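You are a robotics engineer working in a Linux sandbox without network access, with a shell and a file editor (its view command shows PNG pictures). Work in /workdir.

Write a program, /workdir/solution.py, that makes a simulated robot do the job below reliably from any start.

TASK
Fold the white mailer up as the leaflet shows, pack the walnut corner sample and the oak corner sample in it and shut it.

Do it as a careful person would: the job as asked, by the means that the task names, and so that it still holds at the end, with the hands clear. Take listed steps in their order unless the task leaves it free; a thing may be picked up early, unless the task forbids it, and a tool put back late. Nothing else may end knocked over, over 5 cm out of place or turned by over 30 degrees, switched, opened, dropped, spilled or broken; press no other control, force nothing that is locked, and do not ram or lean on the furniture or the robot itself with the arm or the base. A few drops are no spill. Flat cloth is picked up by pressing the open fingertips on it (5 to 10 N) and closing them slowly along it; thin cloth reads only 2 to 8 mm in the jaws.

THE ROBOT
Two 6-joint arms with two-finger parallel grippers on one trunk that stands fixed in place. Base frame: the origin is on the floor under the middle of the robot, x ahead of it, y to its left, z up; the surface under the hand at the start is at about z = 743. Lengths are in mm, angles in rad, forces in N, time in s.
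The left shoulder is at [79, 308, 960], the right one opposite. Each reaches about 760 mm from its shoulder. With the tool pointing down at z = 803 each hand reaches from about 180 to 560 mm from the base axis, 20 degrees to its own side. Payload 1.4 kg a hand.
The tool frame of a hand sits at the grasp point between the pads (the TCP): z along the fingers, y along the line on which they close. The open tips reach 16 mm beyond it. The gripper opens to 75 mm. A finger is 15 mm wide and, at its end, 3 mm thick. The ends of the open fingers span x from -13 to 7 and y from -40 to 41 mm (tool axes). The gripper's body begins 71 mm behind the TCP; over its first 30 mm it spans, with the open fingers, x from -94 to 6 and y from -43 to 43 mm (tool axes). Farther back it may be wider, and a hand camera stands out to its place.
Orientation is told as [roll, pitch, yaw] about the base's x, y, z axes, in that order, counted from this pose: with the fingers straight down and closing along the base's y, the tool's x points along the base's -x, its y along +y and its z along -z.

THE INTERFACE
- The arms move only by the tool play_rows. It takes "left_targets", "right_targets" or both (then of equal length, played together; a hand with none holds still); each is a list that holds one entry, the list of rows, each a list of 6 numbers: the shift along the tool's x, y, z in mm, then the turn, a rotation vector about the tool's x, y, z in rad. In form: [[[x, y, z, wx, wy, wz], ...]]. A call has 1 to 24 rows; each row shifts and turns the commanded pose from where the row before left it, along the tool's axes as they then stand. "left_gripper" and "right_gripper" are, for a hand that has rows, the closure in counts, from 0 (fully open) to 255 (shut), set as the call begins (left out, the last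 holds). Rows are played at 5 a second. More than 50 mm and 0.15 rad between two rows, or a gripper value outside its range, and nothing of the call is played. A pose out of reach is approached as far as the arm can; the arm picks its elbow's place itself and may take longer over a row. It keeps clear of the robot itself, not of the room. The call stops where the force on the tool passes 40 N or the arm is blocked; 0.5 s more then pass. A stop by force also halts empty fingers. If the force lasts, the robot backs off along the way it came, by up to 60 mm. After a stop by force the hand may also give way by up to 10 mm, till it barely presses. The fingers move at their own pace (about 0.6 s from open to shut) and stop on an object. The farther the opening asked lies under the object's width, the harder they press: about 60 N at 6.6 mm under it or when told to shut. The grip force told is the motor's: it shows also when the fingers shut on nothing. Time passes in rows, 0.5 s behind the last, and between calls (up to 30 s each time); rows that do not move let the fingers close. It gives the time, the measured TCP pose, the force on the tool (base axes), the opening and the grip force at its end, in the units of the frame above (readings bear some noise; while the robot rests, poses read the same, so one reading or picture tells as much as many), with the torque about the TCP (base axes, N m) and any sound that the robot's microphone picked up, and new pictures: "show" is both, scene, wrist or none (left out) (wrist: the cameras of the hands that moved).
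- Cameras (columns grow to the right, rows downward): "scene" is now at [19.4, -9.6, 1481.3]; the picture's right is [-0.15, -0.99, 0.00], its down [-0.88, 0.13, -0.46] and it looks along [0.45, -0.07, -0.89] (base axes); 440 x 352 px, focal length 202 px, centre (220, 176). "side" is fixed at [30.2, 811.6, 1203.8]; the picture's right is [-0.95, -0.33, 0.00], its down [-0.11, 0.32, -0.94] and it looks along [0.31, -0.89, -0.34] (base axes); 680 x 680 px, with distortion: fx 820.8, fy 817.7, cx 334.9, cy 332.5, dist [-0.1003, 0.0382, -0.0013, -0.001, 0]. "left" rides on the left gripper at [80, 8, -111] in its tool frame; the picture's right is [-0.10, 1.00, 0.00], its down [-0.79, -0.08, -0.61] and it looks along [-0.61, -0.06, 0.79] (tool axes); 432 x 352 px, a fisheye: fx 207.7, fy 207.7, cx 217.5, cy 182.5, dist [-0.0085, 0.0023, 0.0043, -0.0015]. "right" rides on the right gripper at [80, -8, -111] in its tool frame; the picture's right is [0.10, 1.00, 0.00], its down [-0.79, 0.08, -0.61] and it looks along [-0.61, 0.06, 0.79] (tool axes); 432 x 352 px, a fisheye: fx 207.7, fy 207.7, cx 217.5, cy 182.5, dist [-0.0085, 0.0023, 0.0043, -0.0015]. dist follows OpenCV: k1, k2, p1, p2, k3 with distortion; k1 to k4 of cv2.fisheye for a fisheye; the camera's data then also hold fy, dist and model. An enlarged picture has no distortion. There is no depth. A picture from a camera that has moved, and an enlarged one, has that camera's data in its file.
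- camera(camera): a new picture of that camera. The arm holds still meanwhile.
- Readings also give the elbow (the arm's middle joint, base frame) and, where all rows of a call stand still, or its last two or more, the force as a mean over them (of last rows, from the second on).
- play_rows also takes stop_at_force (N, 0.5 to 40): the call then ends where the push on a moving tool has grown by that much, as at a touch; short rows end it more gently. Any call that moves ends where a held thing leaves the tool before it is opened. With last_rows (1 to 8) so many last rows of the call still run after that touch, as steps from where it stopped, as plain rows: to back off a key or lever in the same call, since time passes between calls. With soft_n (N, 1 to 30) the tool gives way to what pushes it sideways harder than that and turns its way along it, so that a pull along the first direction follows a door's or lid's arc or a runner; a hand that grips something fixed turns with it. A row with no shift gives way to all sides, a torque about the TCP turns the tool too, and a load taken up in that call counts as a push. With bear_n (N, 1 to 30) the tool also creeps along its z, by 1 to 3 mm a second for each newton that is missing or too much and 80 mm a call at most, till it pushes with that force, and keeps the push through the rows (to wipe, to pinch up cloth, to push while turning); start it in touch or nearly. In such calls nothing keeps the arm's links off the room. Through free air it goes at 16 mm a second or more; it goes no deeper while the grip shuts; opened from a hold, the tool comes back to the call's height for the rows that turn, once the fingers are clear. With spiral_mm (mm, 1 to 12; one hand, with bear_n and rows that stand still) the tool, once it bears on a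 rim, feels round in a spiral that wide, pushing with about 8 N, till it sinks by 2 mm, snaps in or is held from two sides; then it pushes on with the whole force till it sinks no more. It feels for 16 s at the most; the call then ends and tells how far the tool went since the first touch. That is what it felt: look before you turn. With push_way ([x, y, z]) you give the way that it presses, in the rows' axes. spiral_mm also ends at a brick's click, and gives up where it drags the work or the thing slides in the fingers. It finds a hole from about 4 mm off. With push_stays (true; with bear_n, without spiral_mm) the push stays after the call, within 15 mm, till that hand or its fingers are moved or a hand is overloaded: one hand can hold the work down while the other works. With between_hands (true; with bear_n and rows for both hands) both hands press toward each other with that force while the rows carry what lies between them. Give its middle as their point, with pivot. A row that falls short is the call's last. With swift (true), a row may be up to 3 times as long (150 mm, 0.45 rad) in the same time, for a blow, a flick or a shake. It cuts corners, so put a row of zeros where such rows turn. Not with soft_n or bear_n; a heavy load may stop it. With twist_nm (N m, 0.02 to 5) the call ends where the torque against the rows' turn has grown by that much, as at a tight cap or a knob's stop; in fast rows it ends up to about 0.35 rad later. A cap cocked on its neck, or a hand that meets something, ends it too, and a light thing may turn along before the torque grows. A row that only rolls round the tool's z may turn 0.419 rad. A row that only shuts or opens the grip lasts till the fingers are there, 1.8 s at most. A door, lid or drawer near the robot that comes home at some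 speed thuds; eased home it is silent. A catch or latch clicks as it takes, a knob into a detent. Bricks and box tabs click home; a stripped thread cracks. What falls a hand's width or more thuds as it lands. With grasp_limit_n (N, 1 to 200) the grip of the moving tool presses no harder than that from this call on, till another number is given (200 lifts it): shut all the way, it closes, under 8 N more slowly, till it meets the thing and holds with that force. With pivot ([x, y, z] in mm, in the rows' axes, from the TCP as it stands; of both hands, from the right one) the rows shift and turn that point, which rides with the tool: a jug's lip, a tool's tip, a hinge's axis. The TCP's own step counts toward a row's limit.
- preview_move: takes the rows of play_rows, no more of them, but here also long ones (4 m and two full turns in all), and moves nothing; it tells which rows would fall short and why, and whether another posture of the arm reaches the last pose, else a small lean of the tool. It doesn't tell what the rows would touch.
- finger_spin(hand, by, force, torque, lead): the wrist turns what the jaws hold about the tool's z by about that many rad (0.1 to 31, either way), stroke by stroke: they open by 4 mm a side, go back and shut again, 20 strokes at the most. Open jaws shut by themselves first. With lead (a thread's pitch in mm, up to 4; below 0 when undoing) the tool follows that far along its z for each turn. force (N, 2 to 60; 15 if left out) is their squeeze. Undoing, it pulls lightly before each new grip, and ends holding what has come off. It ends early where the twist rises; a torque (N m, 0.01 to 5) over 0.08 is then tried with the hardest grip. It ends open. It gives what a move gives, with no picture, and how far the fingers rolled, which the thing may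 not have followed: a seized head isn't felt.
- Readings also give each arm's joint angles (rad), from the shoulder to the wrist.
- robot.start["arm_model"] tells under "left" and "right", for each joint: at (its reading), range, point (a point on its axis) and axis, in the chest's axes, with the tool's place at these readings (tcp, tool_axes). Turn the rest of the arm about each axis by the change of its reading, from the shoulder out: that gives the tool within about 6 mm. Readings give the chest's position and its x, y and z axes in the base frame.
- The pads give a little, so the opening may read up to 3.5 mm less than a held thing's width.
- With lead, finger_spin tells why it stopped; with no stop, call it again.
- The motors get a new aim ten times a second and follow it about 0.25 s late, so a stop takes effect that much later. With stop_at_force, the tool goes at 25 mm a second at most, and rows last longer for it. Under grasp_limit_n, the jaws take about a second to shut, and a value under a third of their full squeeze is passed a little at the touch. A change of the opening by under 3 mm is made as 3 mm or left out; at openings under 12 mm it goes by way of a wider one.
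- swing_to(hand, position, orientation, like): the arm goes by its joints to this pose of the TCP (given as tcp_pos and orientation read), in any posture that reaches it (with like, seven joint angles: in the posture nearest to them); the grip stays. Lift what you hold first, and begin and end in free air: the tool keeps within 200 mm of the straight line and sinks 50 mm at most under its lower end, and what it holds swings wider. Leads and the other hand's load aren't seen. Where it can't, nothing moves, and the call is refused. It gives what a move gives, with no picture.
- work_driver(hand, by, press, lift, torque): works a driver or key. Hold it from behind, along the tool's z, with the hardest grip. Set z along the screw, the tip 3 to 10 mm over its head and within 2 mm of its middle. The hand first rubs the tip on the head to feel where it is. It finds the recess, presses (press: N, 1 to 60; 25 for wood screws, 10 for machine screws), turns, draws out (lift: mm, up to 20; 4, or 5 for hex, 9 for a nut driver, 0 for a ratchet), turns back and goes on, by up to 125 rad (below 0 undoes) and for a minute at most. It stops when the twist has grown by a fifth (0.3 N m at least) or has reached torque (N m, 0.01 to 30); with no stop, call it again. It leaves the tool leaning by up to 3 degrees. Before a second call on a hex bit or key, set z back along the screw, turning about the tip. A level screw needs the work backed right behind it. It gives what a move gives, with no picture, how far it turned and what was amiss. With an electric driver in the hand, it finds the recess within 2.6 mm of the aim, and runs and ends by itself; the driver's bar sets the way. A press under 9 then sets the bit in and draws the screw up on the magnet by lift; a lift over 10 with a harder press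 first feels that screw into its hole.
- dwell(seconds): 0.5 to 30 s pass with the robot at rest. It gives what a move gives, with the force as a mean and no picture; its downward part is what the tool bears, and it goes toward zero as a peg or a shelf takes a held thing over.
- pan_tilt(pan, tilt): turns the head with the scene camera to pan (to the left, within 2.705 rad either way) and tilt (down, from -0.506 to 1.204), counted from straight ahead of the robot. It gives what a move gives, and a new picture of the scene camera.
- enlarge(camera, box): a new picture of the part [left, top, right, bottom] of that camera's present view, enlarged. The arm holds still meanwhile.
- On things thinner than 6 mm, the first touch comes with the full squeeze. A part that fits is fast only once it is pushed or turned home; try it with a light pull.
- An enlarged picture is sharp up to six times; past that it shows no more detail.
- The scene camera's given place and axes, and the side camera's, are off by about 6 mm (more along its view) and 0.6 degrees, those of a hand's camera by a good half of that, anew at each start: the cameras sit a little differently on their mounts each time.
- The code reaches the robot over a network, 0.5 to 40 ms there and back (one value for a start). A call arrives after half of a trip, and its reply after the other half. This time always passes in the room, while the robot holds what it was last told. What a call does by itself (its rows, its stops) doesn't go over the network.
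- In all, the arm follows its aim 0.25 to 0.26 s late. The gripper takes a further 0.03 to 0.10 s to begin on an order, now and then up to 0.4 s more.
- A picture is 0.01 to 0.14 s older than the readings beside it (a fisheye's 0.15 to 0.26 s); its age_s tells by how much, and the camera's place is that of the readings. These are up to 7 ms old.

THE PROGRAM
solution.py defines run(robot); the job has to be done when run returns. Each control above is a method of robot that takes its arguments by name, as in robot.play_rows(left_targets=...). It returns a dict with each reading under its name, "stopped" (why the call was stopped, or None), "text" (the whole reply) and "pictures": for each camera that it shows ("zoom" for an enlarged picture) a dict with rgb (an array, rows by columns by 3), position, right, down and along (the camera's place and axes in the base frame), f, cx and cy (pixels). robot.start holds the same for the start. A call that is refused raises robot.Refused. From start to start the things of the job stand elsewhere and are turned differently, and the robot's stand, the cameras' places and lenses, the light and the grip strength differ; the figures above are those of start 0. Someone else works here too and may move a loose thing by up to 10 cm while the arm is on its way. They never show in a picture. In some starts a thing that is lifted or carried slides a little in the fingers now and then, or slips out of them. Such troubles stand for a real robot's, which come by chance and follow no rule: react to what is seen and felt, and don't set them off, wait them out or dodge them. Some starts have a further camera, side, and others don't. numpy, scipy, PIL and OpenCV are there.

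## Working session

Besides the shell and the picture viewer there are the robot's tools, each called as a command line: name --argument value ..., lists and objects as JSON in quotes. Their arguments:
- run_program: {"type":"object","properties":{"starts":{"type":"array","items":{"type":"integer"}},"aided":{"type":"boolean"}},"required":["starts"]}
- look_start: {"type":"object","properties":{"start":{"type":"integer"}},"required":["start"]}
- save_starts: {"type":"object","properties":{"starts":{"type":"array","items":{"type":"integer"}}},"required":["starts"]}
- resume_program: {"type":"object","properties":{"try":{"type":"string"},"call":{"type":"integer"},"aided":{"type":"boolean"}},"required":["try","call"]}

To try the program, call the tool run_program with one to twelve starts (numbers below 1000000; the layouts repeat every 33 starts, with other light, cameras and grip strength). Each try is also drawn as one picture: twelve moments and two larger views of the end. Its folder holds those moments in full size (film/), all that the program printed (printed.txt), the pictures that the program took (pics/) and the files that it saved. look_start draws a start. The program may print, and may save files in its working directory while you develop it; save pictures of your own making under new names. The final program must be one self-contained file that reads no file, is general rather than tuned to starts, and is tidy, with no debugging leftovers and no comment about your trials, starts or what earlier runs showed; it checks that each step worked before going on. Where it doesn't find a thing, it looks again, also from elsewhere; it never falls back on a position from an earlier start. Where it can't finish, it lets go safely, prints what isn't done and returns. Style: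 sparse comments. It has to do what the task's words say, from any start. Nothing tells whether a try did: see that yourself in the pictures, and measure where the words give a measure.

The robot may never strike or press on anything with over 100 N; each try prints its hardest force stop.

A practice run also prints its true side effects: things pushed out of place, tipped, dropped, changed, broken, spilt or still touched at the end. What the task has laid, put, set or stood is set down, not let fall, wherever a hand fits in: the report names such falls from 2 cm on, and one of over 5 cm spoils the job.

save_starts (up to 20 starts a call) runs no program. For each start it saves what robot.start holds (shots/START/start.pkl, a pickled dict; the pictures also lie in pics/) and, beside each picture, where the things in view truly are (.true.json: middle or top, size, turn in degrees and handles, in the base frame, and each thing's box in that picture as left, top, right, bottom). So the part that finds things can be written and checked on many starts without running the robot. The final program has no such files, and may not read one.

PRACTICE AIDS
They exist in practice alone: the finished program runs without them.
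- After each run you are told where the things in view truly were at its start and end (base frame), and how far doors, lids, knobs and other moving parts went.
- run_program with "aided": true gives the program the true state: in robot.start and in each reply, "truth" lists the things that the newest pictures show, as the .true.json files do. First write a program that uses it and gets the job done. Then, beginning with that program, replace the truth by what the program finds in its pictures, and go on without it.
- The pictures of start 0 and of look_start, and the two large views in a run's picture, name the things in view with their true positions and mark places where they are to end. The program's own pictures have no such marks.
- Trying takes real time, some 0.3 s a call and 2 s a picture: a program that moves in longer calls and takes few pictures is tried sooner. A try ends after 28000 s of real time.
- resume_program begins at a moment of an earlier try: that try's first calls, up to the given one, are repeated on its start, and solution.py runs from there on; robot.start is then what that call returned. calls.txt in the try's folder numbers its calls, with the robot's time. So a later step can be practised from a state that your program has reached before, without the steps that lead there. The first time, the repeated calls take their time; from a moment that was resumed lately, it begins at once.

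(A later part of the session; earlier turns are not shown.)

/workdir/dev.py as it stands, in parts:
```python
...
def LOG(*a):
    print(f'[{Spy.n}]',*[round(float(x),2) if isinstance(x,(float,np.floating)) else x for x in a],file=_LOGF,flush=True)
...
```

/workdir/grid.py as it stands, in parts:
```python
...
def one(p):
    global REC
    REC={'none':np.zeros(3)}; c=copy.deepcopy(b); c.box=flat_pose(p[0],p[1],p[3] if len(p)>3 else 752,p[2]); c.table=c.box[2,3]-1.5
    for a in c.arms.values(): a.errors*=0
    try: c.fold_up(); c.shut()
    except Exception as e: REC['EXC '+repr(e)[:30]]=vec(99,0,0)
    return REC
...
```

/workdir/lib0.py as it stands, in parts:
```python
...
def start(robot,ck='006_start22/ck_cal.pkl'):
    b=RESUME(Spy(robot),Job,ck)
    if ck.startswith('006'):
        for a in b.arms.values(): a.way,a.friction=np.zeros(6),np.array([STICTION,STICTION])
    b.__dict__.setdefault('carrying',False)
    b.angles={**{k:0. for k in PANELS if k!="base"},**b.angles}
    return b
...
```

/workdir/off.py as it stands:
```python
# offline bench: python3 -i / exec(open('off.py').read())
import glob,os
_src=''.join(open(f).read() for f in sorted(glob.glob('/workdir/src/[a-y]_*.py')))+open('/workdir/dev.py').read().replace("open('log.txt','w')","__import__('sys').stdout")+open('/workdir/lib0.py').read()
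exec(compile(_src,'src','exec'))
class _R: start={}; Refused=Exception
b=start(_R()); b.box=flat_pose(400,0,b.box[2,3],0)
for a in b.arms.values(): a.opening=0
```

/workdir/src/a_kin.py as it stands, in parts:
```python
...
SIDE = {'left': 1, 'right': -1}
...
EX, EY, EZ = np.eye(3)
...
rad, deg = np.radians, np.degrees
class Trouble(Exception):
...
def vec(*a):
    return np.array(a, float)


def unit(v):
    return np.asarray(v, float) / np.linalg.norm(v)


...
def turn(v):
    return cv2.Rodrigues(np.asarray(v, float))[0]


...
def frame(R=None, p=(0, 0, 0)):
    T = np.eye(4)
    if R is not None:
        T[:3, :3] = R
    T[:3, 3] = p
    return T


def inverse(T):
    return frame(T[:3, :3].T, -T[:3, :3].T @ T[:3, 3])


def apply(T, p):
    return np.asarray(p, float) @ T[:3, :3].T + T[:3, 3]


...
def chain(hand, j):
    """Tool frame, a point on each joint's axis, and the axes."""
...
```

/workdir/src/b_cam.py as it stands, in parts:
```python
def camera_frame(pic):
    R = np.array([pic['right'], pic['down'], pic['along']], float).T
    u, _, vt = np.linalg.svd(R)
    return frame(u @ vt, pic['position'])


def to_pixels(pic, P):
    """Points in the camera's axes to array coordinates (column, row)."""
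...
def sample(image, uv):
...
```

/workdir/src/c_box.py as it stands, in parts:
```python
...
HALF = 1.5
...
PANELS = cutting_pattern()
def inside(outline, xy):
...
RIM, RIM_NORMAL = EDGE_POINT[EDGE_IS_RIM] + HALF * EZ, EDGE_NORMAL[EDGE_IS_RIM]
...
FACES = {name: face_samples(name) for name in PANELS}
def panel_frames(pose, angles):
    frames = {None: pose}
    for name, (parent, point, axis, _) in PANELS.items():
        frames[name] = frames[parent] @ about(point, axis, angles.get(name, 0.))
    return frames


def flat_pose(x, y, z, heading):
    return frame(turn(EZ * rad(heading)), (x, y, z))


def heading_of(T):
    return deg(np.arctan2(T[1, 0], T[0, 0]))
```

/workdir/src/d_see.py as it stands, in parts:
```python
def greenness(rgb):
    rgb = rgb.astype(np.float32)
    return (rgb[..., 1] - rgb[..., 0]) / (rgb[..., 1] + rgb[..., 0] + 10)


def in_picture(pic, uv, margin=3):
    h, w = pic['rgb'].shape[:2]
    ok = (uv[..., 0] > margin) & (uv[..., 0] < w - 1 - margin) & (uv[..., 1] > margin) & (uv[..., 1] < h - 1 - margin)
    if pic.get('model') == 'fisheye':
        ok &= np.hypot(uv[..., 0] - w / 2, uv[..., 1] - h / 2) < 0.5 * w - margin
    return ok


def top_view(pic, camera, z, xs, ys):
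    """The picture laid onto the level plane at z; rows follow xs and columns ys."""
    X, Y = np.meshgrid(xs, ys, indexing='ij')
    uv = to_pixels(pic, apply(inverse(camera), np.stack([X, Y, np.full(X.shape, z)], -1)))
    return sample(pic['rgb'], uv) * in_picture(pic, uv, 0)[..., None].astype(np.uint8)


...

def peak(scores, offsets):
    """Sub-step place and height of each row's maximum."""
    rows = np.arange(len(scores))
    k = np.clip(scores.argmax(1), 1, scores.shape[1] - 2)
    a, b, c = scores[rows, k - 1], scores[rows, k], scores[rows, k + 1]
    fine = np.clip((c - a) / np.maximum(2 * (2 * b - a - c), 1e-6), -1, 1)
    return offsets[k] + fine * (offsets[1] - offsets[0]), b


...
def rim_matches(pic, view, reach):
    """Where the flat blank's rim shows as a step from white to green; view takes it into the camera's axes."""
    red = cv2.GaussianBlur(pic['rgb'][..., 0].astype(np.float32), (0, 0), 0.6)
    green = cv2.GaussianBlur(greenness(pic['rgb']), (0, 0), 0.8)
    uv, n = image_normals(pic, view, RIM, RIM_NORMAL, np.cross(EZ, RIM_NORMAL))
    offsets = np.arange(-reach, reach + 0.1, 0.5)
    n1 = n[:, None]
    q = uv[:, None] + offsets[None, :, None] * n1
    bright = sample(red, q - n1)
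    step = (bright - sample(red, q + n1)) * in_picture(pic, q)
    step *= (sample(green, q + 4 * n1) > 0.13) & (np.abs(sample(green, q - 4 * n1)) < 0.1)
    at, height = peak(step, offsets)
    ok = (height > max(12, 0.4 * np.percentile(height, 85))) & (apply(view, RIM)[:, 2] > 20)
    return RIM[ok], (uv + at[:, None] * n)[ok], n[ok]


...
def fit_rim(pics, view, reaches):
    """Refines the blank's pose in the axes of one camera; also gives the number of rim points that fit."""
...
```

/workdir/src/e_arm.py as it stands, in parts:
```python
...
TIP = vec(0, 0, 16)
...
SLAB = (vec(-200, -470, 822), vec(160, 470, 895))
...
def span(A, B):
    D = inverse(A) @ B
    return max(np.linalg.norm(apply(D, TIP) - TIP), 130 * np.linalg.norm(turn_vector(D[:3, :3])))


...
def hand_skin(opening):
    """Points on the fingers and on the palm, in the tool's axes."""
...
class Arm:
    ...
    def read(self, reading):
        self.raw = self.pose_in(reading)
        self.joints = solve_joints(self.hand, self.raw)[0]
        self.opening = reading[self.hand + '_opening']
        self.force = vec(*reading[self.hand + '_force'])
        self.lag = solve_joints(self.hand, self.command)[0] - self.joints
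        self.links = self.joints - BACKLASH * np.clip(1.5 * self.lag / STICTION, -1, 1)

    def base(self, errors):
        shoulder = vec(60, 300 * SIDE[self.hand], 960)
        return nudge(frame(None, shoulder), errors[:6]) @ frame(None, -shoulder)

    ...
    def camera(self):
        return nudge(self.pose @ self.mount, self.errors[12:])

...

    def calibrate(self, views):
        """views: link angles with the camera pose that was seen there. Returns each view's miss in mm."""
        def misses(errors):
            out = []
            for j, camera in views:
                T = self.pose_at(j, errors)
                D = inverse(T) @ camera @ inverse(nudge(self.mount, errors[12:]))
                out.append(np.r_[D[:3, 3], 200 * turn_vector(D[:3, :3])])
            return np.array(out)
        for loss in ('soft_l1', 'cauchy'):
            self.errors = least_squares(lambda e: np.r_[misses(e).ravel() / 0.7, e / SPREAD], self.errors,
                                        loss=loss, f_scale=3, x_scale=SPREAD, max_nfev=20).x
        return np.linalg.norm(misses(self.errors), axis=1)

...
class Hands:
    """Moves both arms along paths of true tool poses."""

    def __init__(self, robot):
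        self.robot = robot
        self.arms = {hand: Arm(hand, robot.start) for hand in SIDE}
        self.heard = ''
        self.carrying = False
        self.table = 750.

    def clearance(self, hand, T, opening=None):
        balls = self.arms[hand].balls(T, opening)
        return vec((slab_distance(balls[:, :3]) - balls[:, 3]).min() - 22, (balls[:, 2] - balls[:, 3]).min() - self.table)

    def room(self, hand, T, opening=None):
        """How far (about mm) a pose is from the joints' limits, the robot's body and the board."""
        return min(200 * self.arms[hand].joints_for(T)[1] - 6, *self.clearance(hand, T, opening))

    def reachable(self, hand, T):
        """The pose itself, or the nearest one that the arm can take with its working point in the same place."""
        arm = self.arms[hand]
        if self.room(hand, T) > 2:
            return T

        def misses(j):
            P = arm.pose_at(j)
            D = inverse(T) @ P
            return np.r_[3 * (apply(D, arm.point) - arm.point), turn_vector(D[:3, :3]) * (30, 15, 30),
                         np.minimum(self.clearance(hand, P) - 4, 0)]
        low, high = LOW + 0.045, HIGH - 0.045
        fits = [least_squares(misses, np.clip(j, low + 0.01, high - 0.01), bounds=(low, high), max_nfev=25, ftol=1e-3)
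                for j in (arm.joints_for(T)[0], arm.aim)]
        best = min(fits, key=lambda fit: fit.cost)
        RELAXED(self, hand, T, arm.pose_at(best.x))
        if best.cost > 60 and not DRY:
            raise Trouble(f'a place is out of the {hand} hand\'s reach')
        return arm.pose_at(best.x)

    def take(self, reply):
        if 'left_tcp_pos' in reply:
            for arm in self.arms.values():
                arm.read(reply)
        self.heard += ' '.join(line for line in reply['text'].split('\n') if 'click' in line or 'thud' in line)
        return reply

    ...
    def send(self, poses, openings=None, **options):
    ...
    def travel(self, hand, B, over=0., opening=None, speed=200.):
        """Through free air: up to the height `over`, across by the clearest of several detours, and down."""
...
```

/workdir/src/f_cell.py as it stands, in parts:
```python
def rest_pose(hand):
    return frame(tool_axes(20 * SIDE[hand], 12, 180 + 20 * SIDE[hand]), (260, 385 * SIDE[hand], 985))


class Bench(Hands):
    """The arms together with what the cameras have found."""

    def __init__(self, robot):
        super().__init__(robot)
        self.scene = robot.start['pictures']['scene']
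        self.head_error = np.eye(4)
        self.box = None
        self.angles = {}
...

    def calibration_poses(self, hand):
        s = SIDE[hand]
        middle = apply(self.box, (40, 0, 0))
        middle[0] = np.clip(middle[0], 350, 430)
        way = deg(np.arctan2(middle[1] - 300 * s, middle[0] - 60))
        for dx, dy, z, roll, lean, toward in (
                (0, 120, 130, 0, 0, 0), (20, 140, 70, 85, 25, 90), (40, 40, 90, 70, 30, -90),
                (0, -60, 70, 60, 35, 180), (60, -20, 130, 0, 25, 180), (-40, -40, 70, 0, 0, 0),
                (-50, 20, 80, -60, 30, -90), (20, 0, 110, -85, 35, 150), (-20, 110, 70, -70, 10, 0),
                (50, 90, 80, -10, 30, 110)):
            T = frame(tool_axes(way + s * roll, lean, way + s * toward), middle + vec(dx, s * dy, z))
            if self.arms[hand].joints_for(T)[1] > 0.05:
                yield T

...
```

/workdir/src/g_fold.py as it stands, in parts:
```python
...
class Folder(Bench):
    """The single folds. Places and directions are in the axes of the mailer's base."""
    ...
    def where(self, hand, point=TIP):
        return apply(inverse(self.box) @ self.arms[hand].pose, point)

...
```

```bash
cd /workdir && cat > t1.py <<'E'
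exec(open('grid.py').read().split("if __name__")[0])
SW=[]; TAG=[]
_r2=Hands.reachable
def r3(s,h,T):
    n=len(SW); T=_r2(s,h,T); fn=[f.name for f in traceback.extract_stack() if f.name in Folder.__dict__ and f.name not in('reach','stroke')]
    for x in SW[n:]: TAG.extend([(fn[0] if fn else s.stage)]*len(x))
    return T
Hands.reachable=r3
one((375,0,3)); S=np.concatenate(SW); TAG=np.array(TAG)
E=S[:,0]+1.12*S[:,3]-S[:,2]/1.96; ok=S[:,2]-S[:,3]<275
for y in list(range(-480,-100,40))+list(range(280,520,40)):
    sel=ok&(np.abs(S[:,1]-y)<5+S[:,3]); best={}
    for t,e in zip(TAG[sel],E[sel]): best[t]=max(best.get(t,-999),e)
    print(y,*['%s %.0f'%kv for kv in sorted(best.items(),key=lambda kv:-kv[1])[:4]])
E
python3 t1.py
```

```text
-480 lock the right side 52
-440 raise_side 52 lock the right side 52
-400 fold_wing 102 raise_side 52 lock the right side 52
-360 fold_wing 108 fold_ear 69 lock the right side 56 raise_side 55
-320 fold_wing 114 fold_ear 95 free_flap 63 raise_side 56
-280 fold_wing 114 fold_ear 83 free_flap 63 raise_side 57
-240 fold_wing 93 fold_ear 85 slip_under_lid 67 free_flap 63
-200 fold_wing 93 fold_ear 75 free_flap 60 roll_side 44
-160 fold_ear 84 fold_wing 72 slip_under_lid 49 free_flap 46
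-120 slip_under_lid 131 pry_side 54 free_flap 38 fold_ear 31
280 slip_under_lid 265 fold_back 244 fold_wing 112 fold_ear 79
320 slip_under_lid 261 fold_back 218 fold_wing 112 fold_ear 95
360 slip_under_lid 261 fold_back 223 fold_wing 106 fold_ear 69
400 fold_back 223 fold_wing 100 lock the left side 52 raise_side 52
440 lock the left side 52 raise_side 52
480 lock the left side 52
```

```bash
cd /workdir && cat > t1.py <<'E'
exec(open('off.py').read())
from PIL import Image
rows=pickle.load(open('lay.pkl','rb')); out={'w':[],'o':[],'g':[],'white':[]}
for k in range(33):
    pic=pickle.load(open(f'shots/{k}/start.pkl','rb'))['pictures']['scene']; V=inverse(camera_frame(pic)); T=rows[k]
    m=T['white mailer']; B=flat_pose(*m['centre'],m['yaw']+90)
    w=np.median(sample(pic['rgb'],to_pixels(pic,apply(V@B,FACES['base']))),0); out['white'].append(w)
    c=pic['rgb']/w; g=greenness(pic['rgb'])>.2; out['g'].append(np.median(c[g],0))
    for n in('walnut','oak'):
        t=T.get(n+' corner sample'); u,v=to_pixels(pic,apply(V,t['centre'])).astype(int); q=c[max(v-12,0):v+12,max(u-12,0):u+12].reshape(-1,3)
        s=(q[:,0]-q[:,2])/(q[:,0]+q[:,2]+.06)
        if (s>.15).sum()>60: out[n[0]].append(np.r_[np.median(q[s>.15],0),np.percentile(s[s>.15],(20,50))])
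np.set_printoptions(precision=2)
for k,v in out.items(): print(k,len(v),np.min(v,0),np.median(v,0),np.max(v,0))
d=pickle.load(open('runs/091_start22/s.pkl','rb')); print(type(d),len(d))
def walk(x,p=''):
    if isinstance(x,dict) and 'rgb' in x: yield p,x
    elif isinstance(x,dict):
        for k,v in x.items(): yield from walk(v,p+'/'+str(k))
    elif isinstance(x,(list,tuple)):
        for k,v in enumerate(x): yield from walk(v,p+'/'+str(k))
ps=list(walk(d)); print([(p,x['rgb'].shape) for p,x in ps])
W=Image.new('RGB',(400*len(ps[:4]),320))
for i,(p,x) in enumerate(ps[:4]): W.paste(Image.fromarray(x['rgb']).resize((400,320)),(400*i,0))
W.save('m.png')
E
python3 t1.py
```

```text
w 32 [0.39 0.31 0.21 0.17 0.22] [0.46 0.34 0.26 0.22 0.27] [0.62 0.49 0.4  0.26 0.33]
o 33 [0.55 0.44 0.26 0.17 0.21] [0.74 0.61 0.42 0.2  0.26] [0.92 0.75 0.55 0.26 0.35]
g 33 [nan nan nan] [nan nan nan] [nan nan nan]
white 33 [154. 158. 143.] [215. 215. 195.] [254. 252. 252.]
<class 'dict'> 4
[('/wh/0', (352, 440, 3)), ('/ww/0', (352, 432, 3)), ('/oh/0', (352, 440, 3)), ('/ow/0', (352, 432, 3))]
numpy/_core/fromnumeric.py:3860: RuntimeWarning: Mean of empty slice.
  return _methods._mean(a, axis=axis, dtype=dtype,
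numpy/_core/_methods.py:136: RuntimeWarning: invalid value encountered in divide
  ret = um.true_divide(
```

View /workdir/m.png

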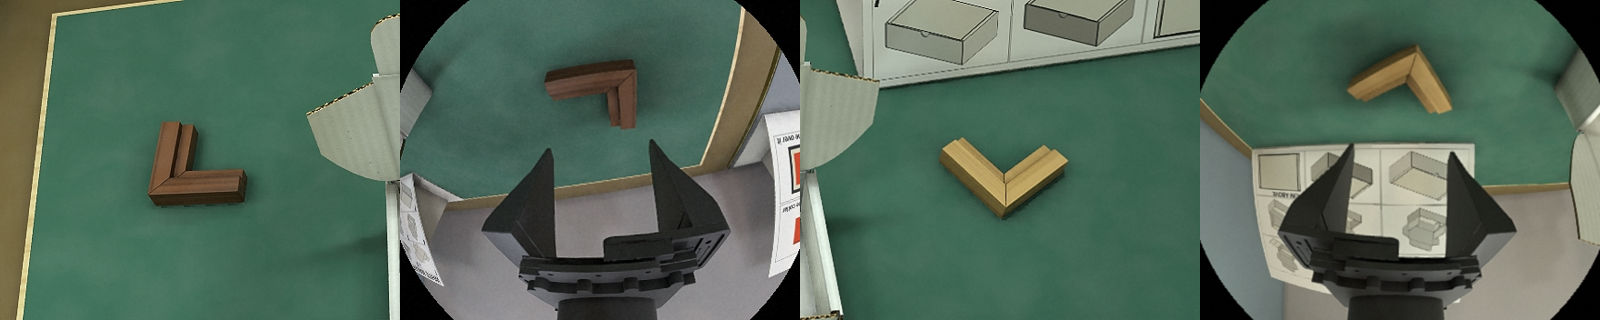

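```bash
cd /workdir && cat > t1.py <<'E'
exec(open('off.py').read())
rows=pickle.load(open('lay.pkl','rb')); out=[]
for k in range(33):
  for cam,pic in pickle.load(open(f'shots/{k}/start.pkl','rb'))['pictures'].items():
    if cam=='side': continue
    V=inverse(camera_frame(pic)); T=rows[k]
    m=T['white mailer']; B=flat_pose(*m['centre'],m['yaw']+90); uv=to_pixels(pic,apply(V@B,FACES['base'])); uv=uv[in_picture(pic,uv)]
    if len(uv)<300: continue
    w=np.percentile(sample(pic['rgb'],uv),70,axis=0); rgb=cv2.GaussianBlur(pic['rgb'],(0,0),1.5)
    if w.min()<90: continue
    low=rgb.min(-1); w0=np.median(rgb[low>=np.percentile(low,94)],0)
    g=greenness(rgb); gb=greenness(rgb/w*200); t=np.percentile(gb,98); M=gb>.6*t
    out.append([k,cam=='scene',np.median(g[M]),np.median(gb[M]),np.percentile(gb[M],10),greenness(w),greenness(w0/w*200),*np.median(rgb[M]/w,0),*w, M.mean()])
out=np.array(out); np.set_printoptions(precision=2)
for c in (1,0):
    o=out[out[:,1]==c]; print(len(o)); print(np.percentile(o[:,2:],(0,10,50,90,100),axis=0))
E
python3 t1.py
```

```text
33
[[  0.1    0.17   0.14  -0.08  -0.01   0.23   0.35   0.3  159.   163.   148.     0.04]
 [  0.15   0.18   0.14  -0.05  -0.01   0.24   0.38   0.33 196.6  183.2  165.     0.05]
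 [  0.19   0.2    0.16  -0.01  -0.     0.29   0.44   0.36 221.   221.   199.     0.07]
 [  0.24   0.24   0.21   0.01   0.     0.33   0.52   0.42 250.6  241.82 230.     0.09]
 [  0.29   0.28   0.24   0.04   0.01   0.38   0.55   0.45 255.   252.   254.     0.11]]
66
[[  0.14   0.15   0.13  -0.06  -0.02   0.22   0.33   0.28 175.   169.   149.     0.05]
 [  0.16   0.17   0.15  -0.03  -0.01   0.25   0.39   0.32 200.   200.5  179.     0.07]
 [  0.19   0.2    0.18  -0.    -0.     0.3    0.46   0.37 238.   234.5  216.     0.16]
 [  0.23   0.23   0.2    0.01   0.     0.35   0.54   0.44 255.   255.   252.     0.23]
 [  0.27   0.25   0.23   0.03   0.02   0.42   0.6    0.51 255.   255.   255.     0.28]]
```

```bash
cd /workdir && cat > t2.py <<'E'
exec(open('off.py').read())
import sys
D=[d for r in sys.argv[1:] for d in pickle.load(open(glob.glob(f'runs/{r}*')[0]+'/lags.pkl','rb'))]
for h in SIDE:
    rows=[d for d in D if d[1]==h and not d[6].any() and 'travel' in d[2] and 'grip' not in d[2]]
    for j in range(6):
        A=[];y=[]
        for n,_,st,aim,way,lag,push,lead,q in rows:
            T,P,ax=chain(h,q); lever=np.sum(np.cross(apply(T,(-44,0,-110))-P,-EZ)*ax,1)
            if way[j]: A.append((way[j],lever[j]/100,1)); y.append(lag[j]*1000)
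        A=np.array(A);y=np.array(y); x=least_squares(lambda x:np.r_[A@x-y,.05*x],np.zeros(3),loss='soft_l1',f_scale=2).x
        print(h,j,len(y),'fric,grav/100mm,const',x,'res %.1f'%np.median(np.abs(A@x-y)),'lever',A[:,1].min().round(2),A[:,1].max().round(2))
E
python3 t2.py 094
```

```text
left 0 3 fric,grav/100mm,const [ 7.  -0.  -0.9] res 3.5 lever 0.0 0.0
left 1 7 fric,grav/100mm,const [ 24.5   1.6 -24.8] res 0.7 lever 2.64 3.97
left 2 7 fric,grav/100mm,const [ 22.8  21.4 -57.8] res 1.7 lever 2.19 2.63
left 3 7 fric,grav/100mm,const [22.6 11.5 -7. ] res 6.4 lever -0.15 0.18
left 4 5 fric,grav/100mm,const [ 27.6 -78.3  10. ] res 2.5 lever -0.08 0.53
left 5 5 fric,grav/100mm,const [37.4  0.   6. ] res 16.3 lever -0.0 0.0
right 0 4 fric,grav/100mm,const [4.9 0.  0.3] res 0.8 lever 0.0 0.0
right 1 6 fric,grav/100mm,const [ 29.4   1.4 -14. ] res 1.6 lever 3.24 4.86
right 2 6 fric,grav/100mm,const [ 19.5 -37.1  90.1] res 1.6 lever 2.35 2.82
right 3 6 fric,grav/100mm,const [25.2 14.9 -2.2] res 3.1 lever -0.16 0.32
right 4 4 fric,grav/100mm,const [  5.1 -61.6   5.1] res 4.3 lever -0.46 0.05
right 5 4 fric,grav/100mm,const [25.7  0.  -4. ] res 5.3 lever -0.0 0.0
```

```bash
cd /workdir && python3 - <<'E'
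p='src/d_see.py'; s=open(p).read()
a=s.index("def greenness"); b=s.index("def in_picture")
s=s[:a]+'''WHITE = 200.
SAMPLE_BLOCKS = np.array([list(itertools.product((-40, x), (-40, y), (0, z)))
                          for x, y, z in ((40, -25, 20), (-25, 40, 20), (40, -15, 12), (-15, 40, 12))], float)
SAMPLE_OUTLINE = np.array([(x, y, 0.) for x, y in ((-40, -40), (40, -40), (40, -15), (-15, -15), (-15, 40), (-40, 40))])


def white_of(rgb):
    rgb = cv2.GaussianBlur(rgb, (0, 0), 1.5)
    low = rgb.min(-1)
    return np.median(rgb[low >= np.percentile(low, 94)], 0)


def excess(rgb, a, b):
    return (rgb[..., a] - rgb[..., b]) / (rgb[..., a] + rgb[..., b] + 10)


def greenness(rgb):
    return np.minimum(excess(rgb, 1, 0), 3 * excess(rgb, 1, 2))


def woodness(rgb):
    return np.minimum(excess(rgb, 0, 2), 0.1 + 2 * excess(rgb, 0, 1))


'''+s[b:]
a=s.index("def top_view"); b=s.index("def peak(")
s=s[:a]+'''class Plan:
    """A grid on the level; rows follow x and columns y."""

    def __init__(self, middle=(550, 0), half=(550, 950), step=5.):
        self.low, self.step = vec(*middle[:2]) - half, step
        self.shape = tuple(int(2 * h / step) for h in half)
        self.places = self.low + step * np.stack(np.indices(self.shape), -1)

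    def laid(self, image, pic, camera, z):
        """An image that belongs to a picture, laid onto the level plane at z."""
        uv = to_pixels(pic, apply(inverse(camera), np.dstack([self.places, np.full(self.shape, z)])))
        return sample(image.astype(np.float32), uv) * in_picture(pic, uv, 0)

    def filled(self, outlines):
        mask = np.zeros(self.shape, np.uint8)
        for outline in outlines:
            cv2.fillPoly(mask, [np.round(16 * (outline[:, :2] - self.low) / self.step)[:, ::-1].astype(np.int32)], 1, shift=4)
        return mask

    def distance(self, mask):
        """From the mask's border; below 0 within it."""
        out, within = (cv2.distanceTransform(np.uint8(m), cv2.DIST_L2, 5) for m in (mask == 0, mask != 0))
        return np.clip(out - within, -400, 400) * self.step

    def read(self, field, points):
        return sample(field, ((points[..., :2] - self.low) / self.step)[..., ::-1])

    def match(self, evidence, outlines, border, turn_step, z, count=1):
        """The poses at which the outlines cover evidence above 0 and are bordered by evidence below 0."""
        middle = np.concatenate(outlines).mean(0)
        radius = np.linalg.norm(np.concatenate(outlines) - middle, axis=1).max()
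        patch = Plan((0, 0), [self.step * (int((radius + border) / self.step) + 0.5)] * 2, self.step)
        turns, scores = [turn(EZ * rad(a)) for a in range(0, 360, turn_step)], []
        for R in turns:
            depth = patch.distance(patch.filled([(outline - middle) @ R.T for outline in outlines]))
            ring = (depth > 0) & (depth <= border)
            template = (depth < 0) / np.sum(depth < 0) - ring / ring.sum()
            scores.append(cv2.matchTemplate(np.float32(evidence), np.float32(template / 2), cv2.TM_CCORR))
        best, which, found = np.max(scores, 0), np.argmax(scores, 0), []
        for _ in range(count):
            i, k = np.unravel_index(best.argmax(), best.shape)
            R = turns[which[i, k]]
            found.append((frame(R, vec(*(self.places[i, k] - patch.low), z) - R @ middle), best[i, k]))
            cv2.circle(best, (int(k), int(i)), int(0.7 * radius / self.step), -1, -1)
        return found


def match_blank(pic, camera, z):
    plan, green = Plan(), greenness(pic['rgb']) > 0.09
    evidence = plan.laid(1. * (~green & (pic['rgb'].min(-1) > 0.6 * WHITE)) - green, pic, camera, z)
    return plan.match(evidence, [panel[3] for panel in PANELS.values()], 20, 3, z)[0]


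def wood_evidence(rgb):
    """1 for wood, -1 for mat or card, and near 0 for the robot's dark parts."""
    rgb = cv2.GaussianBlur(rgb, (0, 0), 0.7)
    wood = np.clip((woodness(rgb) - 0.12) / 0.05, -1, 1)
    return np.where((rgb.max(-1) < 0.3 * WHITE) & (greenness(rgb) < 0.07), np.maximum(wood, -0.2), wood)


def climb(score, x, steps, rounds=4):
    x, best = np.array(x, float), score(x)
    for scale in 0.5 ** np.arange(rounds):
        for _ in range(12):
            before = best
            for step in np.r_[steps, -steps] * scale:
                value = score(x + step)
                if value > best:
                    x, best = x + step, value
            if best == before:
                break
    return x


def fit_sample(pic, camera, pose):
    """Refines a sample's pose by its outline; also gives the share of it that looks like wood."""
    evidence, view = wood_evidence(pic['rgb']), inverse(camera) @ pose

    def covered(x):
        mask = np.zeros(evidence.shape, np.uint8)
        for uv in to_pixels(pic, apply(view @ flat_pose(x[0], x[1], 0, x[2]), SAMPLE_BLOCKS)):
            cv2.fillConvexPoly(mask, cv2.convexHull(np.round(16 * uv).astype(np.int32)), 1, shift=4)
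        return evidence[mask > 0]
    x = climb(lambda x: covered(x).sum(), np.zeros(3), np.diag([4., 4., 6.]))
    return pose @ flat_pose(x[0], x[1], 0, x[2]), np.sum(covered(x) > 0) / (len(covered(x)) + 20)


'''+s[b:]
s=s.replace("red = cv2.GaussianBlur(pic['rgb'][..., 0].astype(np.float32), (0, 0), 0.6)","red = cv2.GaussianBlur(pic['rgb'][..., 0], (0, 0), 0.6)")
s=s.replace("(sample(green, q + 4 * n1) > 0.13) & (np.abs(sample(green, q - 4 * n1)) < 0.1)","(sample(green, q + 4 * n1) > 0.09) & (sample(green, q - 4 * n1) < 0.07)")
open(p,'w').write(s)

p='src/f_cell.py'; s=open(p).read()
a=s.index("    def __init__(self, robot):"); b=s.index("    def calibration_poses")
s=s[:a]+'''    def __init__(self, robot):
        super().__init__(robot)
        self.scene = robot.start['pictures']['scene']
        self.head_error = np.eye(4)
        self.whites = {}
        self.box = None
        self.angles = {name: 0. for name in PANELS if name != 'base'}
        self.plan = Plan()
        self.off_board = self.off_stand = None
        self.fixtures = np.zeros((1, 3))
        self.samples = []

    @property
    def head(self):
        return camera_frame(self.scene) @ self.head_error

    def balanced(self, camera, pic):
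        white = self.whites.setdefault(camera, white_of(pic['rgb']))
        return {**pic, 'rgb': np.float32(pic['rgb'] * (WHITE / white))}

    def overview(self):
        self.scene = self.balanced('scene', self.robot.camera(camera='scene')['pictures']['scene'])
        return self.scene

    def close_up(self, points, margin=8):
        uv = to_pixels(self.scene, apply(inverse(self.head), points))
        h, w = self.scene['rgb'].shape[:2]
        middle = (uv.min(0) + uv.max(0)) / 2
        size = vec(w, h) * np.clip(((np.ptp(uv, axis=0) + 2 * margin) / (w, h)).max(), 1 / 6, 1)
        corner = np.clip(middle - size / 2, 0, vec(w, h) - size)
        reply = self.robot.enlarge(camera='scene', box=[int(round(v)) for v in (*corner, *(corner + size))])
        return self.balanced('scene', reply['pictures']['zoom'])

    def hand_view(self, hand):
        arm = self.arms[hand]
        pic = self.send({hand: [arm.command] * 3}, show='wrist')['pictures'][hand]
        if arm.mount is None:
            arm.mount = inverse(arm.raw) @ camera_frame(pic)
        return self.balanced(hand, pic)

    def hidden(self, pic, margin=8):
        """What the robot covers in a picture of the head camera."""
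        mask, view = np.zeros(pic['rgb'].shape[:2], np.uint8), inverse(self.head)
        slab = np.array(list(itertools.product((0, SLAB[1][0]), (SLAB[0][1], SLAB[1][1]), (SLAB[1][2],), (0,))))
        for part in [slab] + [part for arm in self.arms.values() for part in arm.parts()]:
            points = apply(view, part[:, :3])[:, None] + (part[:, 3] + margin)[:, None, None] * ROUND
            cv2.fillConvexPoly(mask, cv2.convexHull(np.int32(np.round(to_pixels(pic, points.reshape(-1, 3))))), 1)
        return mask > 0

    def rest(self, *hands):
        for hand in hands or SIDE:
            if span(self.arms[hand].goal, rest_pose(hand)) > 5:
                self.arms[hand].point = TIP
                self.travel(hand, rest_pose(hand))

    def obstacles(self):
        things = [self.fixtures] + [apply(pose, SAMPLE_TOP) for pose in self.samples]
        if self.box is not None:
            frames = panel_frames(self.box, self.angles)
            things += [apply(frames[name], FACES[name]) for name in PANELS]
        return np.concatenate(things)

    def turn_head(self, pan):
        self.take(self.robot.pan_tilt(pan=pan, tilt=1.05))
        self.robot.dwell(seconds=0.5)

    def find_blank(self):
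        """Finds the flat blank with the head camera; this also levels that camera and gives the board's height."""
        for pan in (0., 0.3, -0.3):
            self.turn_head(pan)
            pose, share = match_blank(self.overview(), self.head, self.table)
            if share < 0.5:
                continue
            view, good = fit_rim([self.close_up(apply(pose, RIM))], inverse(self.head) @ pose, (16, 10, 5, 3))
            if good < 120:
                continue
            pose = self.head @ view
            parts = (RIM[:, 0] > 125, (RIM[:, 0] < 125) & (RIM[:, 1] > 0), (RIM[:, 0] < 125) & (RIM[:, 1] < 0))
            view, good = fit_rim([self.close_up(apply(pose, RIM[part]), 4) for part in parts], view, (5, 3, 3))
            pose = self.head @ view
            self.box = flat_pose(*pose[:3, 3], heading_of(pose))
            self.head_error = inverse(camera_frame(self.scene)) @ self.box @ inverse(view)
            self.table = self.box[2, 3] - HALF
            LOG('blank', self.box[:3, 3], heading_of(self.box), share, good)
            return
        raise Trouble('the flat mailer was not found')

    def blank_cover(self, pose):
        return self.plan.filled([apply(pose, panel[3]) for panel in PANELS.values()])

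    def survey(self):
        """Finds the board, and the leaflet's stand that leans back on it."""
        plan, pic, blank = self.plan, self.scene, self.blank_cover(self.box)
        seen = plan.laid(~self.hidden(pic, 15), pic, self.head, self.table) > 0.9
        green = seen & (plan.laid(greenness(cv2.GaussianBlur(pic['rgb'], (0, 0), 1)), pic, self.head, self.table) > 0.09)
        green = cv2.morphologyEx(np.uint8(green), cv2.MORPH_OPEN, np.ones((5, 5)))
        labels = cv2.connectedComponents(cv2.dilate(green | blank, np.ones((7, 7))))[1]
        board = (labels == np.median(labels[blank > 0])) & (green > 0)
        middle, size, angle = cv2.minAreaRect(np.float32(plan.places[board]))
        pose = flat_pose(*middle, self.table, (angle + 90 * (size[0] > size[1]) + 90) % 180 - 90)
        half = np.sort(size) / 2
        self.off_board = plan.distance(plan.filled([apply(pose, rectangle(-half, half))]))
        rest = seen & (green == 0) & (self.off_board < -15) & (plan.distance(blank) > 15)
        rest &= plan.laid(woodness(pic['rgb']), pic, self.head, self.table) < 0.12
        stand = plan.places[cv2.morphologyEx(np.uint8(rest), cv2.MORPH_OPEN, cv2.getStructuringElement(cv2.MORPH_ELLIPSE, (11, 11))) > 0]
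        fence = [(half[0] + 40, y, z) for y in np.arange(-half[1], half[1], 15) for z in range(0, 400, 15)]
        fence += [(x, s * (half[1] + 70), z) for x in np.arange(80, half[0], 15) for z in np.arange(0, 2 * (x - 70), 15) for s in (1, -1)]
        outlines = []
        if len(stand):
            stand = apply(inverse(pose), np.c_[stand, np.full(len(stand), self.table)])
            low, high = np.percentile(stand, 0.5, axis=0) - 3, vec(half[0], stand[:, 1].max())
            fence += [(low[0] + z / 2, y, z) for y in np.arange(high[1], low[1], -10) for z in range(0, 280, 10)]
            outlines = [apply(pose, rectangle(low, high))]
        self.off_stand, self.fixtures = plan.distance(plan.filled(outlines)), apply(pose, fence)

    def find_samples(self):
        """All samples that the head camera shows on the board or in the mailer."""
        pic, found = self.overview(), []
        evidence = self.plan.laid(wood_evidence(pic['rgb']) * ~self.hidden(pic), pic, self.head, self.table + 12)
        evidence[self.off_board > -5] = -0.5
        for pose, score in self.plan.match(evidence, [SAMPLE_OUTLINE], 15, 15, self.table, 3):
            if score > 0.25:
                pose = self.sample_near(self.close_up(apply(pose, 1.8 * SAMPLE_OUTLINE)), self.head, pose, 25)
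                if pose is not None and all(apart(pose, other) > 25 for other in found):
                    found.append(pose)
        return found

    def sample_near(self, pic, camera, pose, radius):
        plan, z = Plan(apply(pose, SAMPLE_OUTLINE.mean(0)), (radius + 72, radius + 72), 3.), pose[2, 3]
        evidence = plan.laid(wood_evidence(pic['rgb']), pic, camera, z + 12)
        pose, score = plan.match(evidence, [SAMPLE_OUTLINE], 12, 10, z)[0]
        pose[2, 3] = self.ground(pose)
        pose, share = fit_sample(pic, camera, pose)
        LOG('sample', pose[:3, 3], heading_of(pose), score, share)
        return pose if score > 0.5 and share > 0.65 else None

    def ground(self, sample_pose):
        frames, middle = panel_frames(self.box, self.angles), apply(inverse(self.box), sample_pose[None, :3, 3])
        on_card = any(frames[name][2, 2] > 0.99 and inside(panel[3], middle)[0] for name, panel in PANELS.items())
        return self.table + 2 * HALF * on_card

'''+s[b:]
s=s.replace('''class Bench(Hands):''','''def rectangle(low, high):
    return np.array([(low[0], low[1], 0), (high[0], low[1], 0), (high[0], high[1], 0), (low[0], high[1], 0)], float)


def apart(a, b):
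    return np.linalg.norm(apply(a, SAMPLE_OUTLINE) - apply(b, SAMPLE_OUTLINE), axis=1).max()


class Bench(Hands):''')
s='''ROUND = np.array([unit(vec(*v)) for v in itertools.product((-1, 0, 1), repeat=3) if any(v)])
SAMPLE_TOP = np.array([(x, y, 20.) for x in range(-40, 41, 8) for y in range(-40, 41, 8) if min(x, y) < -15])


'''+s
open(p,'w').write(s)

p='src/e_arm.py'; s=open(p).read()
s=s.replace('''    def calibrate(self, views):''','''    def parts(self):
        """The arm as it stands, as sets of balls whose hulls cover it."""
        skin, balls = hand_skin(self.opening), self.balls(self.pose)
        hand = np.c_[apply(self.pose, skin), np.zeros(len(skin))]
        joints = np.c_[apply(self.base(self.errors), chain(self.hand, self.joints)[1]), [48] * 6]
        fingers = [hand[(skin[:, 2] > -68) & (s * skin[:, 1] >= 0)] for s in (1, -1)]
        rod = np.c_[balls[[9, 12], :3], (8, 8)]
        return fingers + [hand[skin[:, 2] < -68], rod, balls[12:13], balls[9:11], balls[[10, 13]], balls[[10, 14]],
                          joints[1:3], joints[2:4]]

    def calibrate(self, views):''')
open(p,'w').write(s)
E
cat > t3.py <<'E'
exec(open('off.py').read())
from PIL import Image
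import time
rows=pickle.load(open('lay.pkl','rb')); ims=[]; LOG=lambda *a:None; benches={}
for k in range(33):
    st=pickle.load(open(f'shots/{k}/start.pkl','rb')); T=rows[k]
    class Rb: start=st; camera=lambda s,camera:st
    c=Job(Rb()); c.close_up=lambda *a:c.scene; t=time.time()
    pose,share=match_blank(c.overview(),c.head,c.table); m=T['white mailer']; c.box=flat_pose(*m['centre'],m['yaw']+90); c.table=m['centre'][2]-1.5
    c.survey(); S=c.find_samples(); err=[]
    for n in('walnut','oak'):
        q=T[n+' corner sample']; P=flat_pose(*q['centre'][:2],c.table,q['yaw']); c.samples.append(P); err.append(min([apart(P,s) for s in S]+[999]))
    print(k,'%.2f %.0f %.0f'%(share,np.linalg.norm((pose-c.box)[:2,3]),heading_of(inverse(c.box)@pose)),len(S),np.round(err),end=' | ' if k%3<2 else '\n')
    im=np.dstack([c.plan.laid(c.scene['rgb'][...,i],c.scene,c.head,c.table) for i in range(3)])
    im[c.plan.laid(c.hidden(c.scene),c.scene,c.head,c.table)>.5]*=vec(1,.6,1).astype('f')
    im[np.abs(c.off_board)<6]=(0,255,255); im[np.abs(c.off_stand)<6]=(255,0,0); ims.append(np.clip(im,0,255).astype('uint8')[::-1,::-1][10:-20,25:-35])
    del c.close_up; c.robot=None; benches[k]=c.__dict__|{'arms':{h:a.__dict__ for h,a in c.arms.items()},'plan':None}
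pickle.dump(benches,open('benches.pkl','wb')); print(time.time()-t)
ims+=[0*ims[0]]*3
Image.fromarray(np.vstack([np.hstack(ims[i:i+6]) for i in range(0,36,6)])).save('m.png')
E
python3 t3.py
```

```text
0 0.84 8 -0 1 [  7. 687.] | 1 0.77 16 -2 2 [23. 21.] | 2 0.75 11 -1 1 [  8. 668.]
3 0.84 11 -1 2 [26. 15.] | 4 0.87 18 -1 1 [782.  28.] | 5 0.80 6 -1 1 [800.   8.]
6 0.82 7 -0 2 [21. 11.] | 7 0.93 11 -0 2 [13. 16.] | 8 0.85 21 -1 1 [ 26. 620.]
9 0.87 4 -1 1 [ 11. 614.] | 10 0.81 17 0 1 [810.  13.] | 11 0.89 10 -1 1 [727.  16.]
12 0.81 10 -0 2 [16. 12.] | 13 0.85 15 0 2 [10. 10.] | 14 0.74 6 -2 2 [13.  5.]
15 0.88 9 1 1 [843.   3.] | 16 0.79 10 -1 1 [ 17. 776.] | 17 0.66 11 -1 0 [999 999]
18 0.70 7 -2 1 [685.   8.] | 19 0.83 2 -0 1 [ 10. 749.] | 20 0.91 4 -1 1 [574.   9.]
21 0.87 9 1 1 [743.   8.] | 22 0.78 4 -0 1 [616.   9.] | 23 0.85 8 -1 1 [ 10. 746.]
24 0.91 6 2 2 [ 6. 12.] | 25 0.80 4 1 2 [13.  4.] | 26 0.72 7 1 2 [6. 2.]
27 0.84 10 0 2 [11.  6.] | 28 0.73 11 -1 1 [675.   6.] | 29 0.86 15 -1 1 [ 18. 696.]
30 0.82 9 0 2 [13. 20.] | 31 0.83 5 1 2 [21.  6.] | 32 0.83 10 0 2 [16.  8.]
0.5357296466827393
```

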